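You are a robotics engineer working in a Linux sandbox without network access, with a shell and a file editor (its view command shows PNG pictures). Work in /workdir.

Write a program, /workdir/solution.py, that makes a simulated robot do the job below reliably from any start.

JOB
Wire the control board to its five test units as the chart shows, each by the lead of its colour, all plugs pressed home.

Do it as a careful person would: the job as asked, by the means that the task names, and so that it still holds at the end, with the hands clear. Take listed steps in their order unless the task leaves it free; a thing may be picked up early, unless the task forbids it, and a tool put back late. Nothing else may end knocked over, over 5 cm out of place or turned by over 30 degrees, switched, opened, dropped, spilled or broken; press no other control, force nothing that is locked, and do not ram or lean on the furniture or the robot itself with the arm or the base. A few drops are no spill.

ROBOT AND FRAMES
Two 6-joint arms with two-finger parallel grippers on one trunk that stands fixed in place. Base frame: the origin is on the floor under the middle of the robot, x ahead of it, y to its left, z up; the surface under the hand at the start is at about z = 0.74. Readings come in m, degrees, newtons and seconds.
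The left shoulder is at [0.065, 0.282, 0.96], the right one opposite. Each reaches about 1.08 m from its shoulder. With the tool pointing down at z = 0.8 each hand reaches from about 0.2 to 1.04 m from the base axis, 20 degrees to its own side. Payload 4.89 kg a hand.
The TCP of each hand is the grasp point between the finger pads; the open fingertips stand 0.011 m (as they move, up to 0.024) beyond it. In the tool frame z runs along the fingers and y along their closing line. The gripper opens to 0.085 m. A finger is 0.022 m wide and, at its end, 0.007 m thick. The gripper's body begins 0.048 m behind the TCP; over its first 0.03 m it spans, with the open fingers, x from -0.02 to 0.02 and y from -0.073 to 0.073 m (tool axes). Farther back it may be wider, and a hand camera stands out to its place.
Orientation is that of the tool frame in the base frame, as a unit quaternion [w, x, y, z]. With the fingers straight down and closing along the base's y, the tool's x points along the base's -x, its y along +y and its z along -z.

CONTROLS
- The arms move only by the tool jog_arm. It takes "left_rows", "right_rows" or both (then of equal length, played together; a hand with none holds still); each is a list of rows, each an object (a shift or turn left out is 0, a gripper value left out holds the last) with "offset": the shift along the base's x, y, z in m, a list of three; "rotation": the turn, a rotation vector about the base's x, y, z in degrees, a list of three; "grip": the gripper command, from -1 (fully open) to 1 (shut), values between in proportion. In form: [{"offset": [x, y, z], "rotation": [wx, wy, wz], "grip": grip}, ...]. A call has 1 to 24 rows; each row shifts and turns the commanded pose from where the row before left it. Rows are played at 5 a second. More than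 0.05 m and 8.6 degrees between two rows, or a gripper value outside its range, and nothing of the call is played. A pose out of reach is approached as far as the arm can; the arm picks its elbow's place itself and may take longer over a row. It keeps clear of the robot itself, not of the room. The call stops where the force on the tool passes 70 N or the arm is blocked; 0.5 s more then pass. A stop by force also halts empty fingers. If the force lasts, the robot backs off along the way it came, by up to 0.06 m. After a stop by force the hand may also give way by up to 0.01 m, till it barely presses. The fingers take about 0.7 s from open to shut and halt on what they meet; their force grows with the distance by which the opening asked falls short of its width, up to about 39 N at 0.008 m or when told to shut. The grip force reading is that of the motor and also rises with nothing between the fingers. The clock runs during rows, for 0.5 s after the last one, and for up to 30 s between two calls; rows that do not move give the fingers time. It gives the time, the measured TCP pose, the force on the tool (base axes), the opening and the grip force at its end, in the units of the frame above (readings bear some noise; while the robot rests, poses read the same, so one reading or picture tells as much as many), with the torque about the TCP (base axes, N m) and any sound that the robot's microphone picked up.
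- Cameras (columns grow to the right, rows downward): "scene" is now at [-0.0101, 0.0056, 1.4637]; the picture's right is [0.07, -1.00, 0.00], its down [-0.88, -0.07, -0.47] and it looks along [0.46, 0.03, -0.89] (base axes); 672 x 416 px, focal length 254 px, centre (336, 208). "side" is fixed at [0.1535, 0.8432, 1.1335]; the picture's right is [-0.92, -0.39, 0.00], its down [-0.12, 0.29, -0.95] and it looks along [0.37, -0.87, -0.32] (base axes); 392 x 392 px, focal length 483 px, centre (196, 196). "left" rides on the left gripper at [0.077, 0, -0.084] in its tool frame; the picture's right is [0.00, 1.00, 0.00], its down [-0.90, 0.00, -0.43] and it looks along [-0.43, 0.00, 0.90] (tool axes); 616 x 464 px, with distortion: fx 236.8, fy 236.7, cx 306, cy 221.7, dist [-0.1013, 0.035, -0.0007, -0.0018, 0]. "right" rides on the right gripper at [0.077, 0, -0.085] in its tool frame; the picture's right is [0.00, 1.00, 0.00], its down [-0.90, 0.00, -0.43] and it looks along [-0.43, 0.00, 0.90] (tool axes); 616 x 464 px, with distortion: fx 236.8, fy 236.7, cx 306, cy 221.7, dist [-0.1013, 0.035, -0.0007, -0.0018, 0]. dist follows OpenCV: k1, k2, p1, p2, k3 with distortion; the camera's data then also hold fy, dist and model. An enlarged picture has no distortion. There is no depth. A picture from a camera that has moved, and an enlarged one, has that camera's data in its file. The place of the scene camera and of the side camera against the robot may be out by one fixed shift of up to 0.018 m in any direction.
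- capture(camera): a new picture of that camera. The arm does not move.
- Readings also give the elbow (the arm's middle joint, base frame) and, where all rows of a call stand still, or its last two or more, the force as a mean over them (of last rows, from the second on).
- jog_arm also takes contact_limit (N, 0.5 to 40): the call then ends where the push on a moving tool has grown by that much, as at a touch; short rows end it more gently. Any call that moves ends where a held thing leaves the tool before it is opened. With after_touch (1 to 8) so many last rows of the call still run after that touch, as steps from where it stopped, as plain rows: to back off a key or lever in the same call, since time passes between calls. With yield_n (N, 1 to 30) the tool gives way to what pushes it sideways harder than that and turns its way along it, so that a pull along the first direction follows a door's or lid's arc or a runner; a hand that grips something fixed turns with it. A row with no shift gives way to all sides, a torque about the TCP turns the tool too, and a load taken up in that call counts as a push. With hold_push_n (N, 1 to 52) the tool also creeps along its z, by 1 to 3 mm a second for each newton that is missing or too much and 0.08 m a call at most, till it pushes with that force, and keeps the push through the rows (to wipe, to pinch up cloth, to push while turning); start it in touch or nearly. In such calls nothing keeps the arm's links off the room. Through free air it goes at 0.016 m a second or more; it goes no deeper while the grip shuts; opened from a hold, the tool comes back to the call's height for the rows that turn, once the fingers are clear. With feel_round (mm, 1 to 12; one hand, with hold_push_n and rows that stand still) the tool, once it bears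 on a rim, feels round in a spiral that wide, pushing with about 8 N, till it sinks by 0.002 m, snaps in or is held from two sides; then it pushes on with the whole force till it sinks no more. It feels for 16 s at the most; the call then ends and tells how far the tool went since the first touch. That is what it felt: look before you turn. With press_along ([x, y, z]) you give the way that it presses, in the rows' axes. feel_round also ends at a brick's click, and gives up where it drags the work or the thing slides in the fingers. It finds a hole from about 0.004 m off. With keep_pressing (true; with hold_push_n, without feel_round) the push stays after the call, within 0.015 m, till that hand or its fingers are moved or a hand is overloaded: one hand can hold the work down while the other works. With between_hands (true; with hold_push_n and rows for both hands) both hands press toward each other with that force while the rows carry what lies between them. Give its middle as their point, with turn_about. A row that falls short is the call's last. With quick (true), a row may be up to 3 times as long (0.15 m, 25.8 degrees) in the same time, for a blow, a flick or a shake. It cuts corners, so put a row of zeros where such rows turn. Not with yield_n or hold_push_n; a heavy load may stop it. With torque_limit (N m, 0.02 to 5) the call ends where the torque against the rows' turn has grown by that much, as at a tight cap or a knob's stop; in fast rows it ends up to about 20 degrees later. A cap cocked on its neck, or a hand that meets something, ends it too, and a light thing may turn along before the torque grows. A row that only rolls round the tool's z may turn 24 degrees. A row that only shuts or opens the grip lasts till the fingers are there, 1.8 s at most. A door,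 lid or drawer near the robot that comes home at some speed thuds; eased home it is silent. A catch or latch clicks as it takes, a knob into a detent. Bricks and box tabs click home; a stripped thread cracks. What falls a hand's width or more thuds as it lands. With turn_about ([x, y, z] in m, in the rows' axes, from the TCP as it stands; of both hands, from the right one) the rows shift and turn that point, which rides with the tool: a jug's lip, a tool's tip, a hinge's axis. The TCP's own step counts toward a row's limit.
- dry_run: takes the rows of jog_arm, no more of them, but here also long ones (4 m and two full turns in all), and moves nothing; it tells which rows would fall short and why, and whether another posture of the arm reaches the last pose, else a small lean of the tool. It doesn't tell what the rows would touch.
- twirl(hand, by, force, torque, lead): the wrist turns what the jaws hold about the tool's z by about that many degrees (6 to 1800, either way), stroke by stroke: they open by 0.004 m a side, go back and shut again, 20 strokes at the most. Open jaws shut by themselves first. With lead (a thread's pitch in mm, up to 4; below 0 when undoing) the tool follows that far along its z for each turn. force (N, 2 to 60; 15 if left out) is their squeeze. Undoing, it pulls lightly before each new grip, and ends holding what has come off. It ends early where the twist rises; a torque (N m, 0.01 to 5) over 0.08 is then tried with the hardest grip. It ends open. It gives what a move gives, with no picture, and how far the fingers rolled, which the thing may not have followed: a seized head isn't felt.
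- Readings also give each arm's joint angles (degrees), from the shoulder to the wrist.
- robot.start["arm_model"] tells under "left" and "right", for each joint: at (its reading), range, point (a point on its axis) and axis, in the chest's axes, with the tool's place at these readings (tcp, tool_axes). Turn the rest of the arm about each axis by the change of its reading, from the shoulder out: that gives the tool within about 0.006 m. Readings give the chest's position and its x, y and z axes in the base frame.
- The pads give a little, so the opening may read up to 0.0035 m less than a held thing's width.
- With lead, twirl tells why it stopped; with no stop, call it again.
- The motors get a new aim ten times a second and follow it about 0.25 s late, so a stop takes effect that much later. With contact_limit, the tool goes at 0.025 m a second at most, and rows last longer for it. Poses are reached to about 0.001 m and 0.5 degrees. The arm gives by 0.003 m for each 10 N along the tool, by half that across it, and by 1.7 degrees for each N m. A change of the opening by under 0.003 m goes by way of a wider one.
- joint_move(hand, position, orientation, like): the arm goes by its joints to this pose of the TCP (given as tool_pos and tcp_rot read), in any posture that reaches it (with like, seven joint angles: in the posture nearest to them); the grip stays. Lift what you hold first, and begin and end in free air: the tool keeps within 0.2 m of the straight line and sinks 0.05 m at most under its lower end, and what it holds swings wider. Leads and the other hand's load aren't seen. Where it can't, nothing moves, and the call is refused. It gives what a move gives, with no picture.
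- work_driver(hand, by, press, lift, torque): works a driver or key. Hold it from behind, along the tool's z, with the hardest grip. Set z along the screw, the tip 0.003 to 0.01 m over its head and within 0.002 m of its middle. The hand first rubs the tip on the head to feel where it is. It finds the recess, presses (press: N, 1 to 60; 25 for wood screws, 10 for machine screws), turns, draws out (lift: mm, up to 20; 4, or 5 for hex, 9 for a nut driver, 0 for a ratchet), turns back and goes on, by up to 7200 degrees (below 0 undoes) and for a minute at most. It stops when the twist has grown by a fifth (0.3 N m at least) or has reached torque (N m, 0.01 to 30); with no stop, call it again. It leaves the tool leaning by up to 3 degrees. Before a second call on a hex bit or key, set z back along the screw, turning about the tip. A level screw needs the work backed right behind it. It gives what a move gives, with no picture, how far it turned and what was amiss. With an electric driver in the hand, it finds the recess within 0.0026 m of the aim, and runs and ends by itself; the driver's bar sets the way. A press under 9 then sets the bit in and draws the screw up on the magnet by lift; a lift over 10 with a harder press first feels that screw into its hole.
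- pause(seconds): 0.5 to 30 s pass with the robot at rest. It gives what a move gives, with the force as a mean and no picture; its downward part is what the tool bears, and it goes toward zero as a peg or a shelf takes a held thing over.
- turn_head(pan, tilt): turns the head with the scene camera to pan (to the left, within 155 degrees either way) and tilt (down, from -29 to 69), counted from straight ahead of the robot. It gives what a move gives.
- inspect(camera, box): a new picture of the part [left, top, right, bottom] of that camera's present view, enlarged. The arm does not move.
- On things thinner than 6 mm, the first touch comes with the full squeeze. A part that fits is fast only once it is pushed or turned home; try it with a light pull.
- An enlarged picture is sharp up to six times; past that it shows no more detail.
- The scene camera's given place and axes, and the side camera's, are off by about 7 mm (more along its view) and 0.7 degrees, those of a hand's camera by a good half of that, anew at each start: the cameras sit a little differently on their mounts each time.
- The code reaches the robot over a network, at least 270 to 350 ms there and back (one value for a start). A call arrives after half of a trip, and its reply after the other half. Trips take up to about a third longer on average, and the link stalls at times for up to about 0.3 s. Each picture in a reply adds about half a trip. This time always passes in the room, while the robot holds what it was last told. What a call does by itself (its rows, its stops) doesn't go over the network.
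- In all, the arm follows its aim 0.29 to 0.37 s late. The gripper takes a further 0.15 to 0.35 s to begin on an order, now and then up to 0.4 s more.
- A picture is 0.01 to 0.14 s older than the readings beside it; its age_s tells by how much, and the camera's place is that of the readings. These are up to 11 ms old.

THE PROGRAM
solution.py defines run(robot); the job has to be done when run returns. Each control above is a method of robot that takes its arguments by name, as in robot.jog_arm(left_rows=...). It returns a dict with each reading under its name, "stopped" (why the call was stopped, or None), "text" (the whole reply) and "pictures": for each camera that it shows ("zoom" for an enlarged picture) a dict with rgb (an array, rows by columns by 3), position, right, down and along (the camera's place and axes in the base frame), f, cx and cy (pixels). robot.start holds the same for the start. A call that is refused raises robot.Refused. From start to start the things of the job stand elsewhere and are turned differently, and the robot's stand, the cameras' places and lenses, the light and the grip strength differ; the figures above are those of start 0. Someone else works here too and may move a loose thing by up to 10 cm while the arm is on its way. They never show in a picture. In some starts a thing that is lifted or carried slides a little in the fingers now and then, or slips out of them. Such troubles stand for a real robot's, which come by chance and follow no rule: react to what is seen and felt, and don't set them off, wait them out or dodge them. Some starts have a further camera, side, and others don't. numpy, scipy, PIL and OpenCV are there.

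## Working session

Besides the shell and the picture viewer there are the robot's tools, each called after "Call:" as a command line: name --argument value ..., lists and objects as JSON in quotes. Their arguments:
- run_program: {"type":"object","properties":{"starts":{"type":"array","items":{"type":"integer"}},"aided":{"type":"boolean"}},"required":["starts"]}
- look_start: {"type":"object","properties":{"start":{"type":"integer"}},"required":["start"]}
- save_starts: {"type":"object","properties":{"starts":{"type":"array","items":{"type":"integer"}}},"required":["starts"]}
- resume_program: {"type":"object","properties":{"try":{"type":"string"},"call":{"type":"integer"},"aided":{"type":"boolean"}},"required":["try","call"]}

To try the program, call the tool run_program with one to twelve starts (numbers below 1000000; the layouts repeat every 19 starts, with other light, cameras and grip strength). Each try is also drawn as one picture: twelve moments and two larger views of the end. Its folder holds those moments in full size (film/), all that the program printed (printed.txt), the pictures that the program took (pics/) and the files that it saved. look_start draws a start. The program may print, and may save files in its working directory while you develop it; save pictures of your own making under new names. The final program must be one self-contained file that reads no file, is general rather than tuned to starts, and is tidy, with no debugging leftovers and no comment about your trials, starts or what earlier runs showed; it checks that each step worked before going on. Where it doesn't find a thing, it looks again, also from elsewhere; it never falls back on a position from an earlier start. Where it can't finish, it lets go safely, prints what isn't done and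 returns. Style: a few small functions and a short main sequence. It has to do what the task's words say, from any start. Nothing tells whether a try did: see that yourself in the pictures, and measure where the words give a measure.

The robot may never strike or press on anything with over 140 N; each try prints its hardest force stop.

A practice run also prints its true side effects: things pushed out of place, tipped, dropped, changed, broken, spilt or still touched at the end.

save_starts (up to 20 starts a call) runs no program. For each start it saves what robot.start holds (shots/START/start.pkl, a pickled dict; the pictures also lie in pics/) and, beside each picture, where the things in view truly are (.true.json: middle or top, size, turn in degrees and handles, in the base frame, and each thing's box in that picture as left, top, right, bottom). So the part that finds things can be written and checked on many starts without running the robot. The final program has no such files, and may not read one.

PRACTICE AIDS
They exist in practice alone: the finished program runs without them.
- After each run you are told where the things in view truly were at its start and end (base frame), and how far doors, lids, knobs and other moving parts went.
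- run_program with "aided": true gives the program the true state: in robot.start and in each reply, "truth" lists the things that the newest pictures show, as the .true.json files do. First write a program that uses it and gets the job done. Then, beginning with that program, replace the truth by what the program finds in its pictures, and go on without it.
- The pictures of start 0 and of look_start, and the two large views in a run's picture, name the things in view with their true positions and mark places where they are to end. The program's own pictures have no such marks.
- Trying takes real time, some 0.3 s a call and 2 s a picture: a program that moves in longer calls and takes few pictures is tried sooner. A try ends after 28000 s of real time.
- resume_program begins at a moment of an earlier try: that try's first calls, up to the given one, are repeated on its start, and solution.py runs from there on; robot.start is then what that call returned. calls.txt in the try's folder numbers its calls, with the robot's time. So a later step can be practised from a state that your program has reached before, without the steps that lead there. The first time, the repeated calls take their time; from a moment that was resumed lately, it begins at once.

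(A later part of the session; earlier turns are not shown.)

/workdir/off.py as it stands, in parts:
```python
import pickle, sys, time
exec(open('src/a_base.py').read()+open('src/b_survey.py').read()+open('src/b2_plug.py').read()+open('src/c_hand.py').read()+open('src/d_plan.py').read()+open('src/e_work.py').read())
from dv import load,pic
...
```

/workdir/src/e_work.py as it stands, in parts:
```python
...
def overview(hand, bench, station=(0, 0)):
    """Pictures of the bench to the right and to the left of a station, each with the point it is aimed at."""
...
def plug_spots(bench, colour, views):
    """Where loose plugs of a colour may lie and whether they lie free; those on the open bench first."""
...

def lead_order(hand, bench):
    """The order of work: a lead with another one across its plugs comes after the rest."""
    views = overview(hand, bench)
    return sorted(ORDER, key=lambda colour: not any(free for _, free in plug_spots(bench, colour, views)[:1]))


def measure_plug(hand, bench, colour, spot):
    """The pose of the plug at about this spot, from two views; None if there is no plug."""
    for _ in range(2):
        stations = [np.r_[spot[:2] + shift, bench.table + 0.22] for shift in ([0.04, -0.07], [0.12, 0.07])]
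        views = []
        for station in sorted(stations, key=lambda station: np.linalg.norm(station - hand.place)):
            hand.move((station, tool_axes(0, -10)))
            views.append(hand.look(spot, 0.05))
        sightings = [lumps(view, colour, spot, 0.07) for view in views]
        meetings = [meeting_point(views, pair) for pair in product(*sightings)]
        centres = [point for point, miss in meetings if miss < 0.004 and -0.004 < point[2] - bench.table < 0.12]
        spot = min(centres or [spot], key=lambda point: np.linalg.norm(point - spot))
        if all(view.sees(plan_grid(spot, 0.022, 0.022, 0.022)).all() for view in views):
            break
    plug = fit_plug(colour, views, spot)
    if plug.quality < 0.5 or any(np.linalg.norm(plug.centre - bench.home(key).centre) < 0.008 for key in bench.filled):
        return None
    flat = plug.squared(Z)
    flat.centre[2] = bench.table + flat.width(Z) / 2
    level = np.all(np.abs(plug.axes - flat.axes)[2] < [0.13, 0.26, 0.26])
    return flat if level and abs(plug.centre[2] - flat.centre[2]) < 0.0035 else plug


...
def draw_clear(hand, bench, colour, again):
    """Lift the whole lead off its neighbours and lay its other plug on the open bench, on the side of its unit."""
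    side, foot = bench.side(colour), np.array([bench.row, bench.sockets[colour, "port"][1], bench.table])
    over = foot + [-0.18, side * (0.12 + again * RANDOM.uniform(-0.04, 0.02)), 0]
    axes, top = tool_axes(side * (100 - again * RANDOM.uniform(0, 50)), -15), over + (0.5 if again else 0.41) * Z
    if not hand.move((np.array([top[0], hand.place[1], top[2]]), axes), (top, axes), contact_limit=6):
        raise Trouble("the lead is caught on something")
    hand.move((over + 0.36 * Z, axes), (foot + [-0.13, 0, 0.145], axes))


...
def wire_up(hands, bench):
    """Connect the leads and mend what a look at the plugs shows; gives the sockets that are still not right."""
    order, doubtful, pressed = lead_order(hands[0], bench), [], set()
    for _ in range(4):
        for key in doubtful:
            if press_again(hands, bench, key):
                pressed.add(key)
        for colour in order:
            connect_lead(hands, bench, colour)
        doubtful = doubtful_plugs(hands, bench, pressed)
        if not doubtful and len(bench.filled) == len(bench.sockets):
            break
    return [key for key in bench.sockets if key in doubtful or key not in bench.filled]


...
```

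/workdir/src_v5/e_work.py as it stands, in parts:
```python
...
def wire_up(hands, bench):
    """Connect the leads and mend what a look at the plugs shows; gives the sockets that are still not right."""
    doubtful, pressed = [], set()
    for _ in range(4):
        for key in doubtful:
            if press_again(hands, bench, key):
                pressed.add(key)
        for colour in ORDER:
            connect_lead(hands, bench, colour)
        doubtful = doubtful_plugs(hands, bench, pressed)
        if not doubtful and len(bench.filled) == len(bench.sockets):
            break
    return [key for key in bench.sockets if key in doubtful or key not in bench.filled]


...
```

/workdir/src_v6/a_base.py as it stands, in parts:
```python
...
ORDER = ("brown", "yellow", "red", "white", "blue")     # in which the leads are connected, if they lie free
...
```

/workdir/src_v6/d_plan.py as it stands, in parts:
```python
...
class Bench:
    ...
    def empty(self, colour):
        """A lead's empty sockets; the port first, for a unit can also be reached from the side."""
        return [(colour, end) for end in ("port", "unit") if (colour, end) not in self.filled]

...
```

```bash
cd /workdir && grep -B4 -A8 "caught on" runs/024_start67/detail.txt | cut -c1-250; grep -H "^= lead_order" runs/02[234]*/detail.txt | cut -c6-90; grep -A14 "^lead_order" runs/024_start69/detail.txt | cut -c1-200 | tail -9;  grep -n "pic .* overview" runs/024_start69/detail.txt | head -3; grep -n "pic .* \(overview\|pick_up blue\|measure_plug blue\)" runs/024_start67/detail.txt | tail -16
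```

```text
  #369 t=775.0 L 4  [0.3258, 0.134, 0.8586] [-111.  -53.   -0.] F [0.4, 0.5, -0.7] gap 0.0133 
= pick_up blue[-0.0039  0.      0.0244][ -0. -53.   0.] q1.04  cpu 0.6
draw_clear left  blue {'again': False}
  #370 t=777.4 L 15 {'contact_limit': 6} [0.3241, 0.1339, 0.8927] [-110.  -49.   -0.] F [0.4, -0.1, 0.0] gap 0.0 stopped in row 2 (left hand): the held thing left the tool; the commanded pose is now the measured one heard: thud stopped in row 2 (left
>>> blue lead: the lead is caught on something
overview left  (0, 0) 
  #371 t=778.9 L 3  [0.3242, 0.1327, 0.9594] [-110.  -49.   -0.] F [0.4, -0.4, 0.4] gap 0.0 
  #372 t=783.1 L 16  [0.4594, 0.0502, 1.0191] [ -0. -15.   0.] F [0.4, 0.4, 0.2] gap 0.0 
  #373 pic 80 overview 
  #374 pic 81 overview 
= overview ((, [ 0.3598 -0.142   0.7492]), (, [0.3598 0.238  0.7492]))  cpu 0.1
plug_spots  blue ((, [ 0.3598 -0.142   0.7492]), (, [0.3598 0.238  0.7492])) 
= plug_spots (([0.3421 0.1609 0.7492], True), ([0.2891 0.1644 0.7492], True), ([ 0.416  -0.3646  0.7492], True))  cpu 0.2
022_start38/detail.txt:= lead_order (red, brown, yellow, white, blue)  cpu 1.1
022_start39/detail.txt:= lead_order (red, brown, yellow, white, blue)  cpu 0.9
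022_start42/detail.txt:= lead_order (red, brown, yellow, white, blue)  cpu 1.1
022_start43/detail.txt:= lead_order (red, brown, yellow, white, blue)  cpu 1.0
022_start46/detail.txt:= lead_order (red, brown, yellow, white, blue)  cpu 0.8
022_start48/detail.txt:= lead_order (red, brown, yellow, white, blue)  cpu 0.9
022_start49/detail.txt:= lead_order (red, brown, yellow, white, blue)  cpu 1.0
022_start50/detail.txt:= lead_order (brown, yellow, white, blue, red)  cpu 1.0
022_start51/detail.txt:= lead_order (red, brown, yellow, white, blue)  cpu 1.0
022_start52/detail.txt:= lead_order (red, brown, yellow, white, blue)  cpu 1.0
022_start53/detail.txt:= lead_order (red, brown, yellow, white, blue)  cpu 0.8
022_start55/detail.txt:= lead_order (red, brown, yellow, white, blue)  cpu 1.0
023_start57/detail.txt:= lead_order (brown, yellow, red, white, blue)  cpu 0.7
023_start58/detail.txt:= lead_order (brown, yellow, red, white, blue)  cpu 0.8
023_start61/detail.txt:= lead_order (brown, yellow, red, white, blue)  cpu 0.8
023_start62/detail.txt:= lead_order (brown, yellow, red, white, blue)  cpu 0.8
023_start65/detail.txt:= lead_order (brown, yellow, red, white, blue)  cpu 0.9
023_start67/detail.txt:= lead_order (brown, yellow, red, white, blue)  cpu 0.9
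023_start68/detail.txt:= lead_order (brown, yellow, red, white, blue)  cpu 1.0
023_start69/detail.txt:= lead_order (brown, yellow, white, blue, red)  cpu 0.8
023_start70/detail.txt:= lead_order (brown, yellow, red, white, blue)  cpu 0.8
023_start71/detail.txt:= lead_order (brown, yellow, red, white, blue)  cpu 0.8
023_start72/detail.txt:= lead_order (brown, yellow, red, white, blue)  cpu 0.7
023_start74/detail.txt:= lead_order (brown, yellow, red, white, blue)  cpu 0.7
024_start61/detail.txt:= lead_order (brown, yellow, red, white, blue)  cpu 1.1
024_start67/detail.txt:= lead_order (brown, yellow, red, white, blue)  cpu 1.2
024_start69/detail.txt:= lead_order (brown, yellow, white, blue, red)  cpu 1.2
024_start74/detail.txt:= lead_order (brown, yellow, red, white, blue)  cpu 1.1
= overview ((, [ 0.3101 -0.1918  0.7494]), (, [0.3101 0.1882 0.7494]))  cpu 0.1
plug_spots  brown ((, [ 0.3101 -0.1918  0.7494]), (, [0.3101 0.1882 0.7494])) 
= plug_spots (([ 0.3088 -0.0039  0.7494], True), ([ 0.3565 -0.0119  0.7494], True), ([0.3896 0.4105 0.7494], False))  cpu 0.2
plug_spots  yellow ((, [ 0.3101 -0.1918  0.7494]), (, [0.3101 0.1882 0.7494])) 
= plug_spots (([0.3128 0.3337 0.7494], True), ([0.36   0.3268 0.7494], True))  cpu 0.2
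plug_spots  red ((, [ 0.3101 -0.1918  0.7494]), (, [0.3101 0.1882 0.7494])) 
= plug_spots (([ 0.2938 -0.147   0.7494], False))  cpu 0.2
plug_spots  white ((, [ 0.3101 -0.1918  0.7494]), (, [0.3101 0.1882 0.7494])) 
= plug_spots (([0.3111 0.0154 0.7494], True), ([0.3248 0.0824 0.7494], True), ([0.3669 0.1089 0.7494], True), ([ 0.4964 -0.1758  0.7864], False))  cpu 0.3
51:  #48 pic 20 overview 
52:  #49 pic 21 overview 
67:  #51 pic 22 overview 
483:  #321 pic 70 overview 
532:  #353 pic 75 overview 
533:  #354 pic 76 overview 
539:  #356 pic 77 measure_plug blue
541:  #358 pic 78 measure_plug blue
549:  #364 pic 79 pick_up blue
563:  #373 pic 80 overview 
564:  #374 pic 81 overview 
570:  #376 pic 82 measure_plug blue
572:  #378 pic 83 measure_plug blue
580:  #384 pic 84 pick_up blue
617:  #408 pic 86 overview 
618:  #409 pic 87 overview 
624:  #411 pic 88 measure_plug blue
626:  #413 pic 89 measure_plug blue
634:  #419 pic 90 pick_up blue
```

```bash
cd /workdir && python3 - <<'P'
p='src/e_work.py'; s=open(p).read()
def rep(a,b):
    global s
    assert s.count(a)==1,a
    s=s.replace(a,b)
a=s.index('def lead_order'); b=s.index('def measure_plug')
s=s[:a]+'''def open_leads(hand, bench):
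    """The leads still to be connected, one by one; a lead with another one across its plugs waits."""
    waiting = [colour for colour in ORDER if bench.empty(colour)]
    while waiting:
        views = overview(hand, bench)
        free = (colour for colour in waiting if any(clear for _, clear in plug_spots(bench, colour, views)[:1]))
        colour = next(free, waiting[0])
        waiting.remove(colour)
        yield colour


'''+s[b:]
rep('''    order, doubtful, pressed = lead_order(hands[0], bench), [], set()
''','''    doubtful, pressed = [], set()
''')
rep("        for colour in order:\n","        for colour in open_leads(hands[0], bench):\n")
rep('"the lead is caught on something"','"the lead was caught on something or slipped out"')
open(p,'w').write(s)
p='src/dev.py'; s=open(p).read()
rep(" lead_order "," ")
open(p,'w').write(s)
P
./build.sh dev.py; cp -r src src_v7
```

```text
1278 ../solution.py
```

Call:
run_program --starts '[75,78,79,82,83,85,86,88,89,92,80,87]' --aided true

```text
start 75: the program ran to its end; ended at 1005 s after 461 calls; force stops 0; side effects: none; picture: runs/025_start75/film.png
truly, at the start (base frame, m): brown lead middle [0.417, -0.183, 0.743]; brown plug middle [0.372, -0.084, 0.746], turned 12.0 degrees; brown plug middle [0.419, -0.074, 0.746], turned 12.0 degrees; red lead middle [0.307, -0.261, 0.743]; red plug middle [0.291, -0.153, 0.746], turned -4.0 degrees; red plug middle [0.339, -0.157, 0.746], turned -4.0 degrees; yellow lead middle [0.275, 0.188, 0.743]; yellow plug middle [0.283, 0.296, 0.746], turned -17.0 degrees; yellow plug middle [0.329, 0.282, 0.746], turned -17.0 degrees; white lead middle [0.414, 0.136, 0.743]; white plug middle [0.391, 0.242, 0.746], turned -1.0 degrees; white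 plug middle [0.439, 0.242, 0.746], turned -1.0 degrees; blue lead middle [0.305, -0.024, 0.743]; blue plug middle [0.285, 0.082, 0.746], turned -2.0 degrees; blue plug middle [0.333, 0.081, 0.746], turned -2.0 degrees; wiring chart middle [0.751, 0.002, 0.873], turned -89.0 degrees
truly, at the end (base frame, m): brown lead middle [0.564, 0.134, 0.835]; brown plug middle [0.5, 0.084, 0.788], turned 90.0 degrees; brown plug middle [0.5, 0.17, 0.788], turned 91.0 degrees; red lead middle [0.49, 0.134, 0.814]; red plug middle [0.5, 0.25, 0.788], turned 91.0 degrees; red plug middle [0.5, 0.021, 0.788], turned 91.0 degrees; yellow lead middle [0.543, -0.025, 0.81]; yellow plug middle [0.5, -0.12, 0.788], turned -90.0 degrees; yellow plug middle [0.5, 0.052, 0.788], turned 90.0 degrees; white lead middle [0.489, -0.118, 0.799]; white plug middle [0.5, -0.044, 0.788], turned 90.0 degrees; white plug middle [0.5, -0.18, 0.788], turned 90.0 degrees; blue lead middle [0.499, -0.127, 0.83]; blue plug middle [0.5, -0.24, 0.788], turned -90.0 degrees; blue plug middle [0.5, -0.012, 0.788], turned 90.0 degrees
t=1005.1 calls=461 wall=1450 brown: plug cannot be seated as it is held; All five leads are plugged in.

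start 78: the program ran to its end; ended at 926 s after 431 calls; force stops 0; side effects: none; picture: runs/025_start78/film.png
truly, at the start (base frame, m): brown lead middle [0.38, -0.091, 0.743]; brown plug middle [0.329, 0.003, 0.746], turned 19.0 degrees; brown plug middle [0.374, 0.019, 0.746], turned 19.0 degrees; red lead middle [0.286, -0.166, 0.743]; red plug middle [0.24, -0.067, 0.746], turned 12.0 degrees; red plug middle [0.287, -0.057, 0.746], turned 12.0 degrees; yellow lead middle [0.374, 0.276, 0.743]; yellow plug middle [0.366, 0.384, 0.746], turned -9.0 degrees; yellow plug middle [0.414, 0.377, 0.746], turned -9.0 degrees; white lead middle [0.366, 0.116, 0.743]; white plug middle [0.325, 0.206, 0.746], turned 26.0 degrees; white plug middle [0.368, 0.228, 0.746], turned 26.0 degrees; blue lead middle [0.223, 0.024, 0.743]; blue plug middle [0.243, 0.13, 0.746], turned -24.0 degrees; blue plug middle [0.287, 0.111, 0.746], turned -24.0 degrees; wiring chart middle [0.711, -0.004, 0.873], turned -98.0 degrees
truly, at the end (base frame, m): brown lead middle [0.466, 0.185, 0.818]; brown plug middle [0.45, 0.134, 0.788], turned 90.0 degrees; brown plug middle [0.45, 0.22, 0.788], turned -90.0 degrees; red lead middle [0.453, 0.186, 0.829]; red plug middle [0.45, 0.3, 0.788], turned 89.0 degrees; red plug middle [0.45, 0.07, 0.788], turned 90.0 degrees; yellow lead middle [0.474, 0.007, 0.804]; yellow plug middle [0.45, 0.102, 0.788], turned 89.0 degrees; yellow plug middle [0.45, -0.07, 0.788], turned 89.0 degrees; white lead middle [0.475, -0.063, 0.843]; white plug middle [0.45, 0.006, 0.788], turned 90.0 degrees; white plug middle [0.449, -0.13, 0.788], turned 91.0 degrees; blue lead middle [0.457, -0.068, 0.814]; blue plug middle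 [0.45, -0.19, 0.788], turned -90.0 degrees; blue plug middle [0.45, 0.038, 0.788], turned 90.0 degrees
t=926.0 calls=431 wall=1485 All five leads are plugged in.

start 79: the program ran to its end; ended at 1049 s after 502 calls; force stops 0; side effects: none; picture: runs/025_start79/film.png
truly, at the start (base frame, m): brown lead middle [0.373, -0.162, 0.743]; brown plug middle [0.375, -0.053, 0.746], turned -14.0 degrees; brown plug middle [0.422, -0.065, 0.746], turned -15.0 degrees; red lead middle [0.304, -0.255, 0.743]; red plug middle [0.286, -0.147, 0.746], turned -4.0 degrees; red plug middle [0.334, -0.15, 0.747], turned -4.0 degrees; yellow lead middle [0.279, 0.205, 0.743]; yellow plug middle [0.297, 0.312, 0.746], turned -22.0 degrees; yellow plug middle [0.341, 0.294, 0.746], turned -22.0 degrees; white lead middle [0.426, 0.163, 0.743]; white plug middle [0.385, 0.262, 0.746], turned 14.0 degrees; white plug middle [0.432, 0.273, 0.746], turned 14.0 degrees; blue lead middle [0.32, -0.067, 0.743]; blue plug middle [0.296, 0.009, 0.746], turned 35.0 degrees; blue plug middle [0.335, 0.036, 0.746], turned 35.0 degrees; wiring chart middle [0.759, 0.034, 0.873], turned -80.0 degrees
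truly, at the end (base frame, m): brown lead middle [0.498, 0.123, 0.796]; brown plug middle [0.5, 0.084, 0.788], turned 90.0 degrees; brown plug middle [0.5, 0.17, 0.788], turned -89.0 degrees; red lead middle [0.506, 0.137, 0.831]; red plug middle [0.5, 0.25, 0.788], turned 90.0 degrees; red plug middle [0.5, 0.02, 0.788], turned 90.0 degrees; yellow lead middle [0.545, -0.024, 0.812]; yellow plug middle [0.5, -0.12, 0.788], turned -90.0 degrees; yellow plug middle [0.5, 0.053, 0.788], turned 90.0 degrees; white lead middle [0.506, -0.123, 0.813]; white plug middle [0.5, -0.18, 0.788], turned -90.0 degrees; white plug middle [0.5, -0.044, 0.788], turned -90.0 degrees; blue lead middle [0.499, -0.143, 0.805]; blue plug middle [0.499, -0.24, 0.788], turned 91.0 degrees; blue plug middle [0.5, -0.012, 0.788], turned 89.0 degrees
t=1049.0 calls=502 wall=1529 white: plug cannot be seated as it is held; All five leads are plugged in.

start 82: the program ran to its end; ended at 962 s after 455 calls; force stops 0; side effects: none; picture: runs/025_start82/film.png
truly, at the start (base frame, m): brown lead middle [0.367, -0.144, 0.743]; brown plug middle [0.335, -0.04, 0.746], turned 5.0 degrees; brown plug middle [0.383, -0.037, 0.747], turned 5.0 degrees; red lead middle [0.265, -0.309, 0.743]; red plug middle [0.243, -0.202, 0.746], turned -2.0 degrees; red plug middle [0.291, -0.204, 0.746], turned -2.0 degrees; yellow lead middle [0.308, 0.218, 0.743]; yellow plug middle [0.277, 0.322, 0.746], turned 4.0 degrees; yellow plug middle [0.325, 0.325, 0.746], turned 4.0 degrees; white lead middle [0.366, 0.001, 0.743]; white plug middle [0.323, 0.1, 0.746], turned 11.0 degrees; white plug middle [0.37, 0.109, 0.746], turned 11.0 degrees; blue lead middle [0.237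, -0.059, 0.743]; blue plug middle [0.208, 0.046, 0.746], turned 2.0 degrees; blue plug middle [0.256, 0.048, 0.746], turned 2.0 degrees; wiring chart middle [0.67, -0.013, 0.873], turned -82.0 degrees
truly, at the end (base frame, m): brown lead middle [0.452, 0.121, 0.797]; brown plug middle [0.45, 0.084, 0.788], turned 89.0 degrees; brown plug middle [0.45, 0.17, 0.788], turned -90.0 degrees; red lead middle [0.442, 0.133, 0.813]; red plug middle [0.45, 0.25, 0.788], turned 90.0 degrees; red plug middle [0.45, 0.02, 0.788], turned 90.0 degrees; yellow lead middle [0.479, -0.045, 0.819]; yellow plug middle [0.45, 0.053, 0.788], turned 90.0 degrees; yellow plug middle [0.45, -0.12, 0.788], turned 90.0 degrees; white lead middle [0.439, -0.118, 0.799]; white plug middle [0.45, -0.044, 0.788], turned 88.0 degrees; white plug middle [0.45, -0.18, 0.788], turned 91.0 degrees; blue lead middle [0.456, -0.119, 0.815]; blue plug middle [0.45, -0.24, 0.788], turned -90.0 degrees; blue plug middle [0.45, -0.012, 0.788], turned 90.0 degrees
t=961.6 calls=455 wall=1406 All five leads are plugged in.

start 83: the program ran to its end; ended at 986 s after 491 calls; force stops 0; side effects: none; picture: runs/025_start83/film.png
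truly, at the start (base frame, m): brown lead middle [0.332, -0.149, 0.743]; brown plug middle [0.326, -0.04, 0.746], turned -10.0 degrees; brown plug middle [0.374, -0.048, 0.746], turned -10.0 degrees; red lead middle [0.232, -0.279, 0.743]; red plug middle [0.221, -0.171, 0.746], turned -7.0 degrees; red plug middle [0.269, -0.176, 0.746], turned -7.0 degrees; yellow lead middle [0.312, 0.193, 0.743]; yellow plug middle [0.297, 0.299, 0.746], turned -1.0 degrees; yellow plug middle [0.345, 0.298, 0.746], turned -1.0 degrees; white lead middle [0.353, 0.062, 0.743]; white plug middle [0.343, 0.17, 0.746], turned -8.0 degrees; white plug middle [0.391, 0.164, 0.746], turned -8.0 degrees; blue lead middle [0.224, -0.008, 0.743]; blue plug middle [0.249, 0.093, 0.746], turned -29.0 degrees; blue plug middle [0.293, 0.079, 0.746], turned -28.0 degrees; wiring chart middle [0.703, 0.035, 0.873], turned -93.0 degrees
truly, at the end (base frame, m): brown lead middle [0.453, 0.12, 0.799]; brown plug middle [0.45, 0.084, 0.788], turned 90.0 degrees; brown plug middle [0.45, 0.17, 0.788], turned -91.0 degrees; red lead middle [0.441, 0.133, 0.813]; red plug middle [0.449, 0.25, 0.788], turned 90.0 degrees; red plug middle [0.45, 0.02, 0.788], turned 90.0 degrees; yellow lead middle [0.47, -0.041, 0.805]; yellow plug middle [0.45, 0.052, 0.788], turned 89.0 degrees; yellow plug middle [0.45, -0.12, 0.788], turned 90.0 degrees; white lead middle [0.44, -0.118, 0.799]; white plug middle [0.45, -0.044, 0.788], turned 89.0 degrees; white plug middle [0.45, -0.18, 0.788], turned 90.0 degrees; blue lead middle [0.446, -0.129, 0.829]; blue plug middle [0.45, -0.241, 0.788], turned -90.0 degrees; blue plug middle [0.45, -0.012, 0.788], turned 90.0 degrees
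truly, parts that move: service kit box right lid wing turns from 90 (shut) to 0 (open) degrees: 0 at the start, 0 to 0 on the way, 0 at the end
t=986.0 calls=491 wall=1405 blue lead: something was in the fingers' way; All five leads are plugged in.

start 85: the program ran to its end; ended at 1014 s after 492 calls; force stops 0; side effects: none; picture: runs/025_start85/film.png
truly, at the start (base frame, m): brown lead middle [0.323, -0.196, 0.743]; brown plug middle [0.322, -0.088, 0.746], turned -13.0 degrees; brown plug middle [0.369, -0.098, 0.746], turned -13.0 degrees; red lead middle [0.236, -0.137, 0.743]; red plug middle [0.212, -0.03, 0.746], turned 0.0 degrees; red plug middle [0.26, -0.031, 0.747], turned 0.0 degrees; yellow lead middle [0.249, 0.185, 0.743]; yellow plug middle [0.239, 0.293, 0.746], turned -8.0 degrees; yellow plug middle [0.287, 0.286, 0.746], turned -8.0 degrees; white lead middle [0.344, 0.075, 0.743]; white plug middle [0.332, 0.183, 0.746], turned -6.0 degrees; white plug middle [0.379, 0.178, 0.746], turned -6.0 degrees; blue lead middle [0.269, -0.024, 0.743]; blue plug middle [0.243, 0.051, 0.746], turned 16.0 degrees; blue plug middle [0.29, 0.065, 0.746], turned 16.0 degrees; wiring chart middle [0.693, -0.046, 0.873], turned -94.0 degrees
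truly, at the end (base frame, m): brown lead middle [0.463, 0.136, 0.817]; brown plug middle [0.45, 0.084, 0.788], turned 91.0 degrees; brown plug middle [0.45, 0.171, 0.788], turned -91.0 degrees; red lead middle [0.444, 0.132, 0.815]; red plug middle [0.45, 0.25, 0.788], turned 90.0 degrees; red plug middle [0.45, 0.02, 0.788], turned 90.0 degrees; yellow lead middle [0.508, -0.035, 0.838]; yellow plug middle [0.449, -0.12, 0.789], turned 90.0 degrees; yellow plug middle [0.45, 0.052, 0.788], turned 90.0 degrees; white lead middle [0.446, -0.118, 0.808]; white plug middle [0.45, -0.044, 0.788], turned 90.0 degrees; white plug middle [0.45, -0.18, 0.788], turned 91.0 degrees; blue lead middle [0.476, -0.146, 0.844]; blue plug middle [0.449, -0.24, 0.788], turned 90.0 degrees; blue plug middle [0.45, -0.012, 0.788], turned 90.0 degrees
t=1013.4 calls=492 wall=1421 brown lead: something was in the fingers' way; blue: plug cannot be seated as it is held; All five leads are plugged in.

start 86: the program ran to its end; ended at 1215 s after 569 calls; force stops 0; side effects: none; picture: runs/025_start86/film.png
truly, at the start (base frame, m): brown lead middle [0.42, -0.083, 0.743]; brown plug middle [0.375, 0.016, 0.746], turned 11.0 degrees; brown plug middle [0.422, 0.026, 0.747], turned 11.0 degrees; red lead middle [0.287, -0.175, 0.743]; red plug middle [0.292, -0.066, 0.746], turned -16.0 degrees; red plug middle [0.338, -0.079, 0.746], turned -16.0 degrees; yellow lead middle [0.355, 0.242, 0.743]; yellow plug middle [0.387, 0.345, 0.746], turned -30.0 degrees; yellow plug middle [0.428, 0.321, 0.746], turned -30.0 degrees; white lead middle [0.4, 0.083, 0.743]; white plug middle [0.381, 0.157, 0.746], turned -8.0 degrees; white plug middle [0.429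, 0.15, 0.746], turned -8.0 degrees; blue lead middle [0.269, 0.059, 0.743]; blue plug middle [0.287, 0.166, 0.746], turned -23.0 degrees; blue plug middle [0.332, 0.147, 0.746], turned -23.0 degrees; wiring chart middle [0.743, 0.188, 0.873], turned -89.0 degrees
truly, at the end (base frame, m): brown lead middle [0.504, 0.169, 0.8]; brown plug middle [0.5, 0.134, 0.788], turned 89.0 degrees; brown plug middle [0.5, 0.22, 0.788], turned -90.0 degrees; red lead middle [0.492, 0.184, 0.814]; red plug middle [0.5, 0.3, 0.788], turned 91.0 degrees; red plug middle [0.5, 0.07, 0.788], turned 90.0 degrees; yellow lead middle [0.521, 0.007, 0.804]; yellow plug middle [0.5, 0.102, 0.788], turned 89.0 degrees; yellow plug middle [0.5, -0.07, 0.788], turned 90.0 degrees; white lead middle [0.477, -0.07, 0.78]; white plug middle [0.5, 0.006, 0.788], turned 90.0 degrees; white plug middle [0.5, -0.13, 0.788], turned 89.0 degrees; blue lead middle [0.507, -0.072, 0.815]; blue plug middle [0.5, 0.038, 0.788], turned 90.0 degrees; blue plug middle [0.5, -0.19, 0.788], turned 90.0 degrees
t=1214.4 calls=569 wall=1737 yellow lead: something was in the fingers' way; blue lead: something was in the fingers' way; All five leads are plugged in.

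start 88: the program ran to its end; ended at 1059 s after 505 calls; force stops 0; side effects: none; picture: runs/025_start88/film.png
truly, at the start (base frame, m): brown lead middle [0.313, -0.11, 0.747]; brown plug middle [0.309, -0.003, 0.747], turned -10.0 degrees; brown plug middle [0.356, -0.011, 0.747], turned -10.0 degrees; red lead middle [0.304, -0.254, 0.743]; red plug middle [0.294, -0.145, 0.746], turned -8.0 degrees; red plug middle [0.342, -0.152, 0.746], turned -8.0 degrees; yellow lead middle [0.321, 0.229, 0.743]; yellow plug middle [0.313, 0.337, 0.746], turned -8.0 degrees; yellow plug middle [0.36, 0.33, 0.746], turned -9.0 degrees; white lead middle [0.352, 0.042, 0.744]; white plug middle [0.322, 0.092, 0.746], turned 19.0 degrees; white plug middle [0.368, 0.108, 0.746], turned 19.0 degrees; blue lead middle [0.229, -0.107, 0.743]; blue plug middle [0.225, 0.002, 0.746], turned -11.0 degrees; blue plug middle [0.272, -0.007, 0.746], turned -11.0 degrees; motor pad middle [0.55, 0.43, 0.749], turned -90.0 degrees
truly, at the end (base frame, m): brown lead middle [0.449, 0.122, 0.798]; brown plug middle [0.45, 0.084, 0.788], turned 90.0 degrees; brown plug middle [0.45, 0.17, 0.788], turned -90.0 degrees; red lead middle [0.436, 0.119, 0.807]; red plug middle [0.45, 0.021, 0.788], turned 90.0 degrees; red plug middle [0.45, 0.25, 0.788], turned -90.0 degrees; yellow lead middle [0.469, -0.037, 0.82]; yellow plug middle [0.45, 0.053, 0.788], turned 89.0 degrees; yellow plug middle [0.45, -0.12, 0.788], turned 90.0 degrees; white lead middle [0.421, -0.115, 0.781]; white plug middle [0.449, -0.045, 0.789], turned 89.0 degrees; white plug middle [0.45, -0.179, 0.788], turned 90.0 degrees; blue lead middle [0.433, -0.123, 0.815]; blue plug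 middle [0.45, -0.24, 0.788], turned -90.0 degrees; blue plug middle [0.45, -0.012, 0.788], turned 90.0 degrees
t=1059.3 calls=505 wall=1622 brown: plug is not square between the pads; yellow lead: something was in the fingers' way; All five leads are plugged in.

start 89: the program ran to its end; ended at 1150 s after 548 calls; force stops 0; side effects: none; picture: runs/025_start89/film.png
truly, at the start (base frame, m): brown lead middle [0.336, -0.205, 0.744]; brown plug middle [0.331, -0.095, 0.746], turned -10.0 degrees; brown plug middle [0.377, -0.106, 0.746], turned -10.0 degrees; red lead middle [0.324, -0.227, 0.745]; red plug middle [0.235, -0.169, 0.746], turned 39.0 degrees; red plug middle [0.271, -0.127, 0.747], turned 38.0 degrees; yellow lead middle [0.241, 0.242, 0.743]; yellow plug middle [0.277, 0.344, 0.746], turned -32.0 degrees; yellow plug middle [0.318, 0.319, 0.746], turned -32.0 degrees; white lead middle [0.349, 0.075, 0.743]; white plug middle [0.323, 0.181, 0.746], turned 1.0 degrees; white plug middle [0.371, 0.182, 0.746], turned 1.0 degrees; blue lead middle [0.255, -0.076, 0.743]; blue plug middle [0.228, -0.004, 0.746], turned -10.0 degrees; blue plug middle [0.275, -0.012, 0.746], turned -10.0 degrees; thumb bolt middle [0.475, 0.43, 0.763], turned -90.0 degrees
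truly, at the end (base frame, m): brown lead middle [0.444, 0.124, 0.796]; brown plug middle [0.449, 0.084, 0.789], turned 90.0 degrees; brown plug middle [0.45, 0.171, 0.788], turned -91.0 degrees; red lead middle [0.441, 0.116, 0.809]; red plug middle [0.45, 0.25, 0.788], turned 90.0 degrees; red plug middle [0.45, 0.02, 0.788], turned -90.0 degrees; yellow lead middle [0.501, -0.035, 0.853]; yellow plug middle [0.45, 0.052, 0.788], turned 89.0 degrees; yellow plug middle [0.45, -0.12, 0.788], turned -89.0 degrees; white lead middle [0.44, -0.118, 0.801]; white plug middle [0.45, -0.044, 0.788], turned 90.0 degrees; white plug middle [0.45, -0.18, 0.788], turned 90.0 degrees; blue lead middle [0.451, -0.11, 0.824]; blue plug middle [0.45, -0.24, 0.788], turned 91.0 degrees; blue plug middle [0.45, -0.013, 0.788], turned 90.0 degrees
t=1150.1 calls=548 wall=1745 yellow: plug is not square between the pads; red lead: something was in the fingers' way; red: fingers missed the plug; All five leads are plugged in.

start 92: the program ran to its end; ended at 1107 s after 518 calls; force stops 0; side effects: none; picture: runs/025_start92/film.png
truly, at the start (base frame, m): brown lead middle [0.413, -0.153, 0.743]; brown plug middle [0.373, -0.053, 0.746], turned 9.0 degrees; brown plug middle [0.42, -0.045, 0.746], turned 9.0 degrees; red lead middle [0.313, -0.288, 0.743]; red plug middle [0.298, -0.18, 0.746], turned -5.0 degrees; red plug middle [0.346, -0.185, 0.746], turned -5.0 degrees; yellow lead middle [0.397, 0.235, 0.743]; yellow plug middle [0.392, 0.343, 0.746], turned -10.0 degrees; yellow plug middle [0.439, 0.334, 0.746], turned -10.0 degrees; white lead middle [0.427, 0.082, 0.743]; white plug middle [0.395, 0.186, 0.746], turned 4.0 degrees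; white plug middle [0.443, 0.19, 0.746], turned 4.0 degrees; blue lead middle [0.268, -0.074, 0.743]; blue plug middle [0.287, 0.033, 0.746], turned -23.0 degrees; blue plug middle [0.331, 0.015, 0.746], turned -23.0 degrees; wiring chart middle [0.747, 0.065, 0.873], turned -90.0 degrees
truly, at the end (base frame, m): brown lead middle [0.485, 0.141, 0.797]; brown plug middle [0.5, 0.17, 0.789], turned 90.0 degrees; brown plug middle [0.499, 0.084, 0.788], turned 91.0 degrees; red lead middle [0.493, 0.127, 0.813]; red plug middle [0.5, 0.25, 0.788], turned 90.0 degrees; red plug middle [0.5, 0.02, 0.788], turned 90.0 degrees; yellow lead middle [0.52, -0.041, 0.804]; yellow plug middle [0.5, 0.052, 0.788], turned 89.0 degrees; yellow plug middle [0.5, -0.12, 0.788], turned 90.0 degrees; white lead middle [0.491, -0.118, 0.798]; white plug middle [0.5, -0.044, 0.788], turned 90.0 degrees; white plug middle [0.5, -0.18, 0.788], turned 90.0 degrees; blue lead middle [0.507, -0.119, 0.815]; blue plug middle [0.5, -0.24, 0.788], turned -90.0 degrees; blue plug middle [0.5, -0.012, 0.788], turned 90.0 degrees
t=1107.3 calls=518 wall=1601 All five leads are plugged in.

start 80: the program ran to its end; ended at 1151 s after 572 calls; force stops 0; side effects: none; picture: runs/025_start80/film.png
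truly, at the start (base frame, m): brown lead middle [0.397, -0.177, 0.743]; brown plug middle [0.374, -0.071, 0.746], turned -1.0 degrees; brown plug middle [0.422, -0.072, 0.746], turned -1.0 degrees; red lead middle [0.361, -0.286, 0.743]; red plug middle [0.301, -0.196, 0.746], turned 21.0 degrees; red plug middle [0.345, -0.179, 0.747], turned 21.0 degrees; yellow lead middle [0.406, 0.169, 0.743]; yellow plug middle [0.332, 0.249, 0.746], turned 30.0 degrees; yellow plug middle [0.374, 0.273, 0.746], turned 30.0 degrees; white lead middle [0.335, 0.048, 0.743]; white plug middle [0.312, 0.154, 0.746], turned -1.0 degrees; white plug middle [0.36, 0.153, 0.746], turned -1.0 degrees; blue lead middle [0.322, -0.097, 0.743]; blue plug middle [0.295, -0.006, 0.746], turned 24.0 degrees; blue plug middle [0.339, 0.013, 0.747], turned 24.0 degrees; thumb bolt middle [0.525, 0.38, 0.763], turned -90.0 degrees
truly, at the end (base frame, m): brown lead middle [0.55, 0.068, 0.801]; brown plug middle [0.5, 0.034, 0.788], turned 91.0 degrees; brown plug middle [0.499, 0.12, 0.788], turned -89.0 degrees; red lead middle [0.493, 0.081, 0.809]; red plug middle [0.5, 0.2, 0.788], turned 93.0 degrees; red plug middle [0.5, -0.029, 0.788], turned 90.0 degrees; yellow lead middle [0.508, -0.098, 0.814]; yellow plug middle [0.5, 0.002, 0.788], turned 89.0 degrees; yellow plug middle [0.5, -0.17, 0.788], turned 89.0 degrees; white lead middle [0.487, -0.162, 0.792]; white plug middle [0.5, -0.23, 0.788], turned -90.0 degrees; white plug middle [0.499, -0.094, 0.788], turned 90.0 degrees; blue lead middle [0.504, -0.188, 0.817]; blue plug middle [0.5, -0.29, 0.788], turned 90.0 degrees; blue plug middle [0.5, -0.062, 0.788], turned 90.0 degrees
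t=1150.5 calls=572 wall=1830 yellow: plug cannot be seated as it is held; red lead: something was in the fingers' way; white: fingers missed the plug; All five leads are plugged in.

start 87: the program ran to its end; ended at 994 s after 497 calls; force stops 0; side effects: none; picture: runs/025_start87/film.png
truly, at the start (base frame, m): brown lead middle [0.365, -0.16, 0.743]; brown plug middle [0.367, -0.05, 0.746], turned -16.0 degrees; brown plug middle [0.414, -0.063, 0.746], turned -15.0 degrees; red lead middle [0.294, -0.22, 0.743]; red plug middle [0.284, -0.111, 0.746], turned -7.0 degrees; red plug middle [0.329, -0.118, 0.746], turned -10.0 degrees; yellow lead middle [0.39, 0.2, 0.743]; yellow plug middle [0.35, 0.301, 0.746], turned 9.0 degrees; yellow plug middle [0.398, 0.308, 0.746], turned 9.0 degrees; white lead middle [0.424, 0.116, 0.744]; white plug middle [0.383, 0.216, 0.746], turned 12.0 degrees; white plug middle [0.43, 0.226, 0.746], turned 12.0 degrees; blue lead middle [0.302, -0.037, 0.743]; blue plug middle [0.296, 0.062, 0.746], turned -19.0 degrees; blue plug middle [0.342, 0.046, 0.746], turned -19.0 degrees; wiring chart middle [0.718, -0.072, 0.873], turned -88.0 degrees
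truly, at the end (base frame, m): brown lead middle [0.502, 0.121, 0.799]; brown plug middle [0.5, 0.084, 0.788], turned 90.0 degrees; brown plug middle [0.5, 0.17, 0.788], turned -90.0 degrees; red lead middle [0.491, 0.131, 0.814]; red plug middle [0.5, 0.25, 0.788], turned 90.0 degrees; red plug middle [0.5, 0.02, 0.788], turned 90.0 degrees; yellow lead middle [0.539, -0.039, 0.861]; yellow plug middle [0.5, 0.052, 0.788], turned 90.0 degrees; yellow plug middle [0.5, -0.12, 0.788], turned -89.0 degrees; white lead middle [0.49, -0.118, 0.8]; white plug middle [0.5, -0.044, 0.788], turned 89.0 degrees; white plug middle [0.5, -0.18, 0.788], turned 90.0 degrees; blue lead middle [0.495, -0.105, 0.805]; blue plug middle [0.5, -0.24, 0.788], turned -90.0 degrees; blue plug middle [0.5, -0.012, 0.788], turned 90.0 degrees
t=994.1 calls=497 wall=1515 brown: plug cannot be seated as it is held; red lead: something was in the fingers' way; All five leads are plugged in.
```

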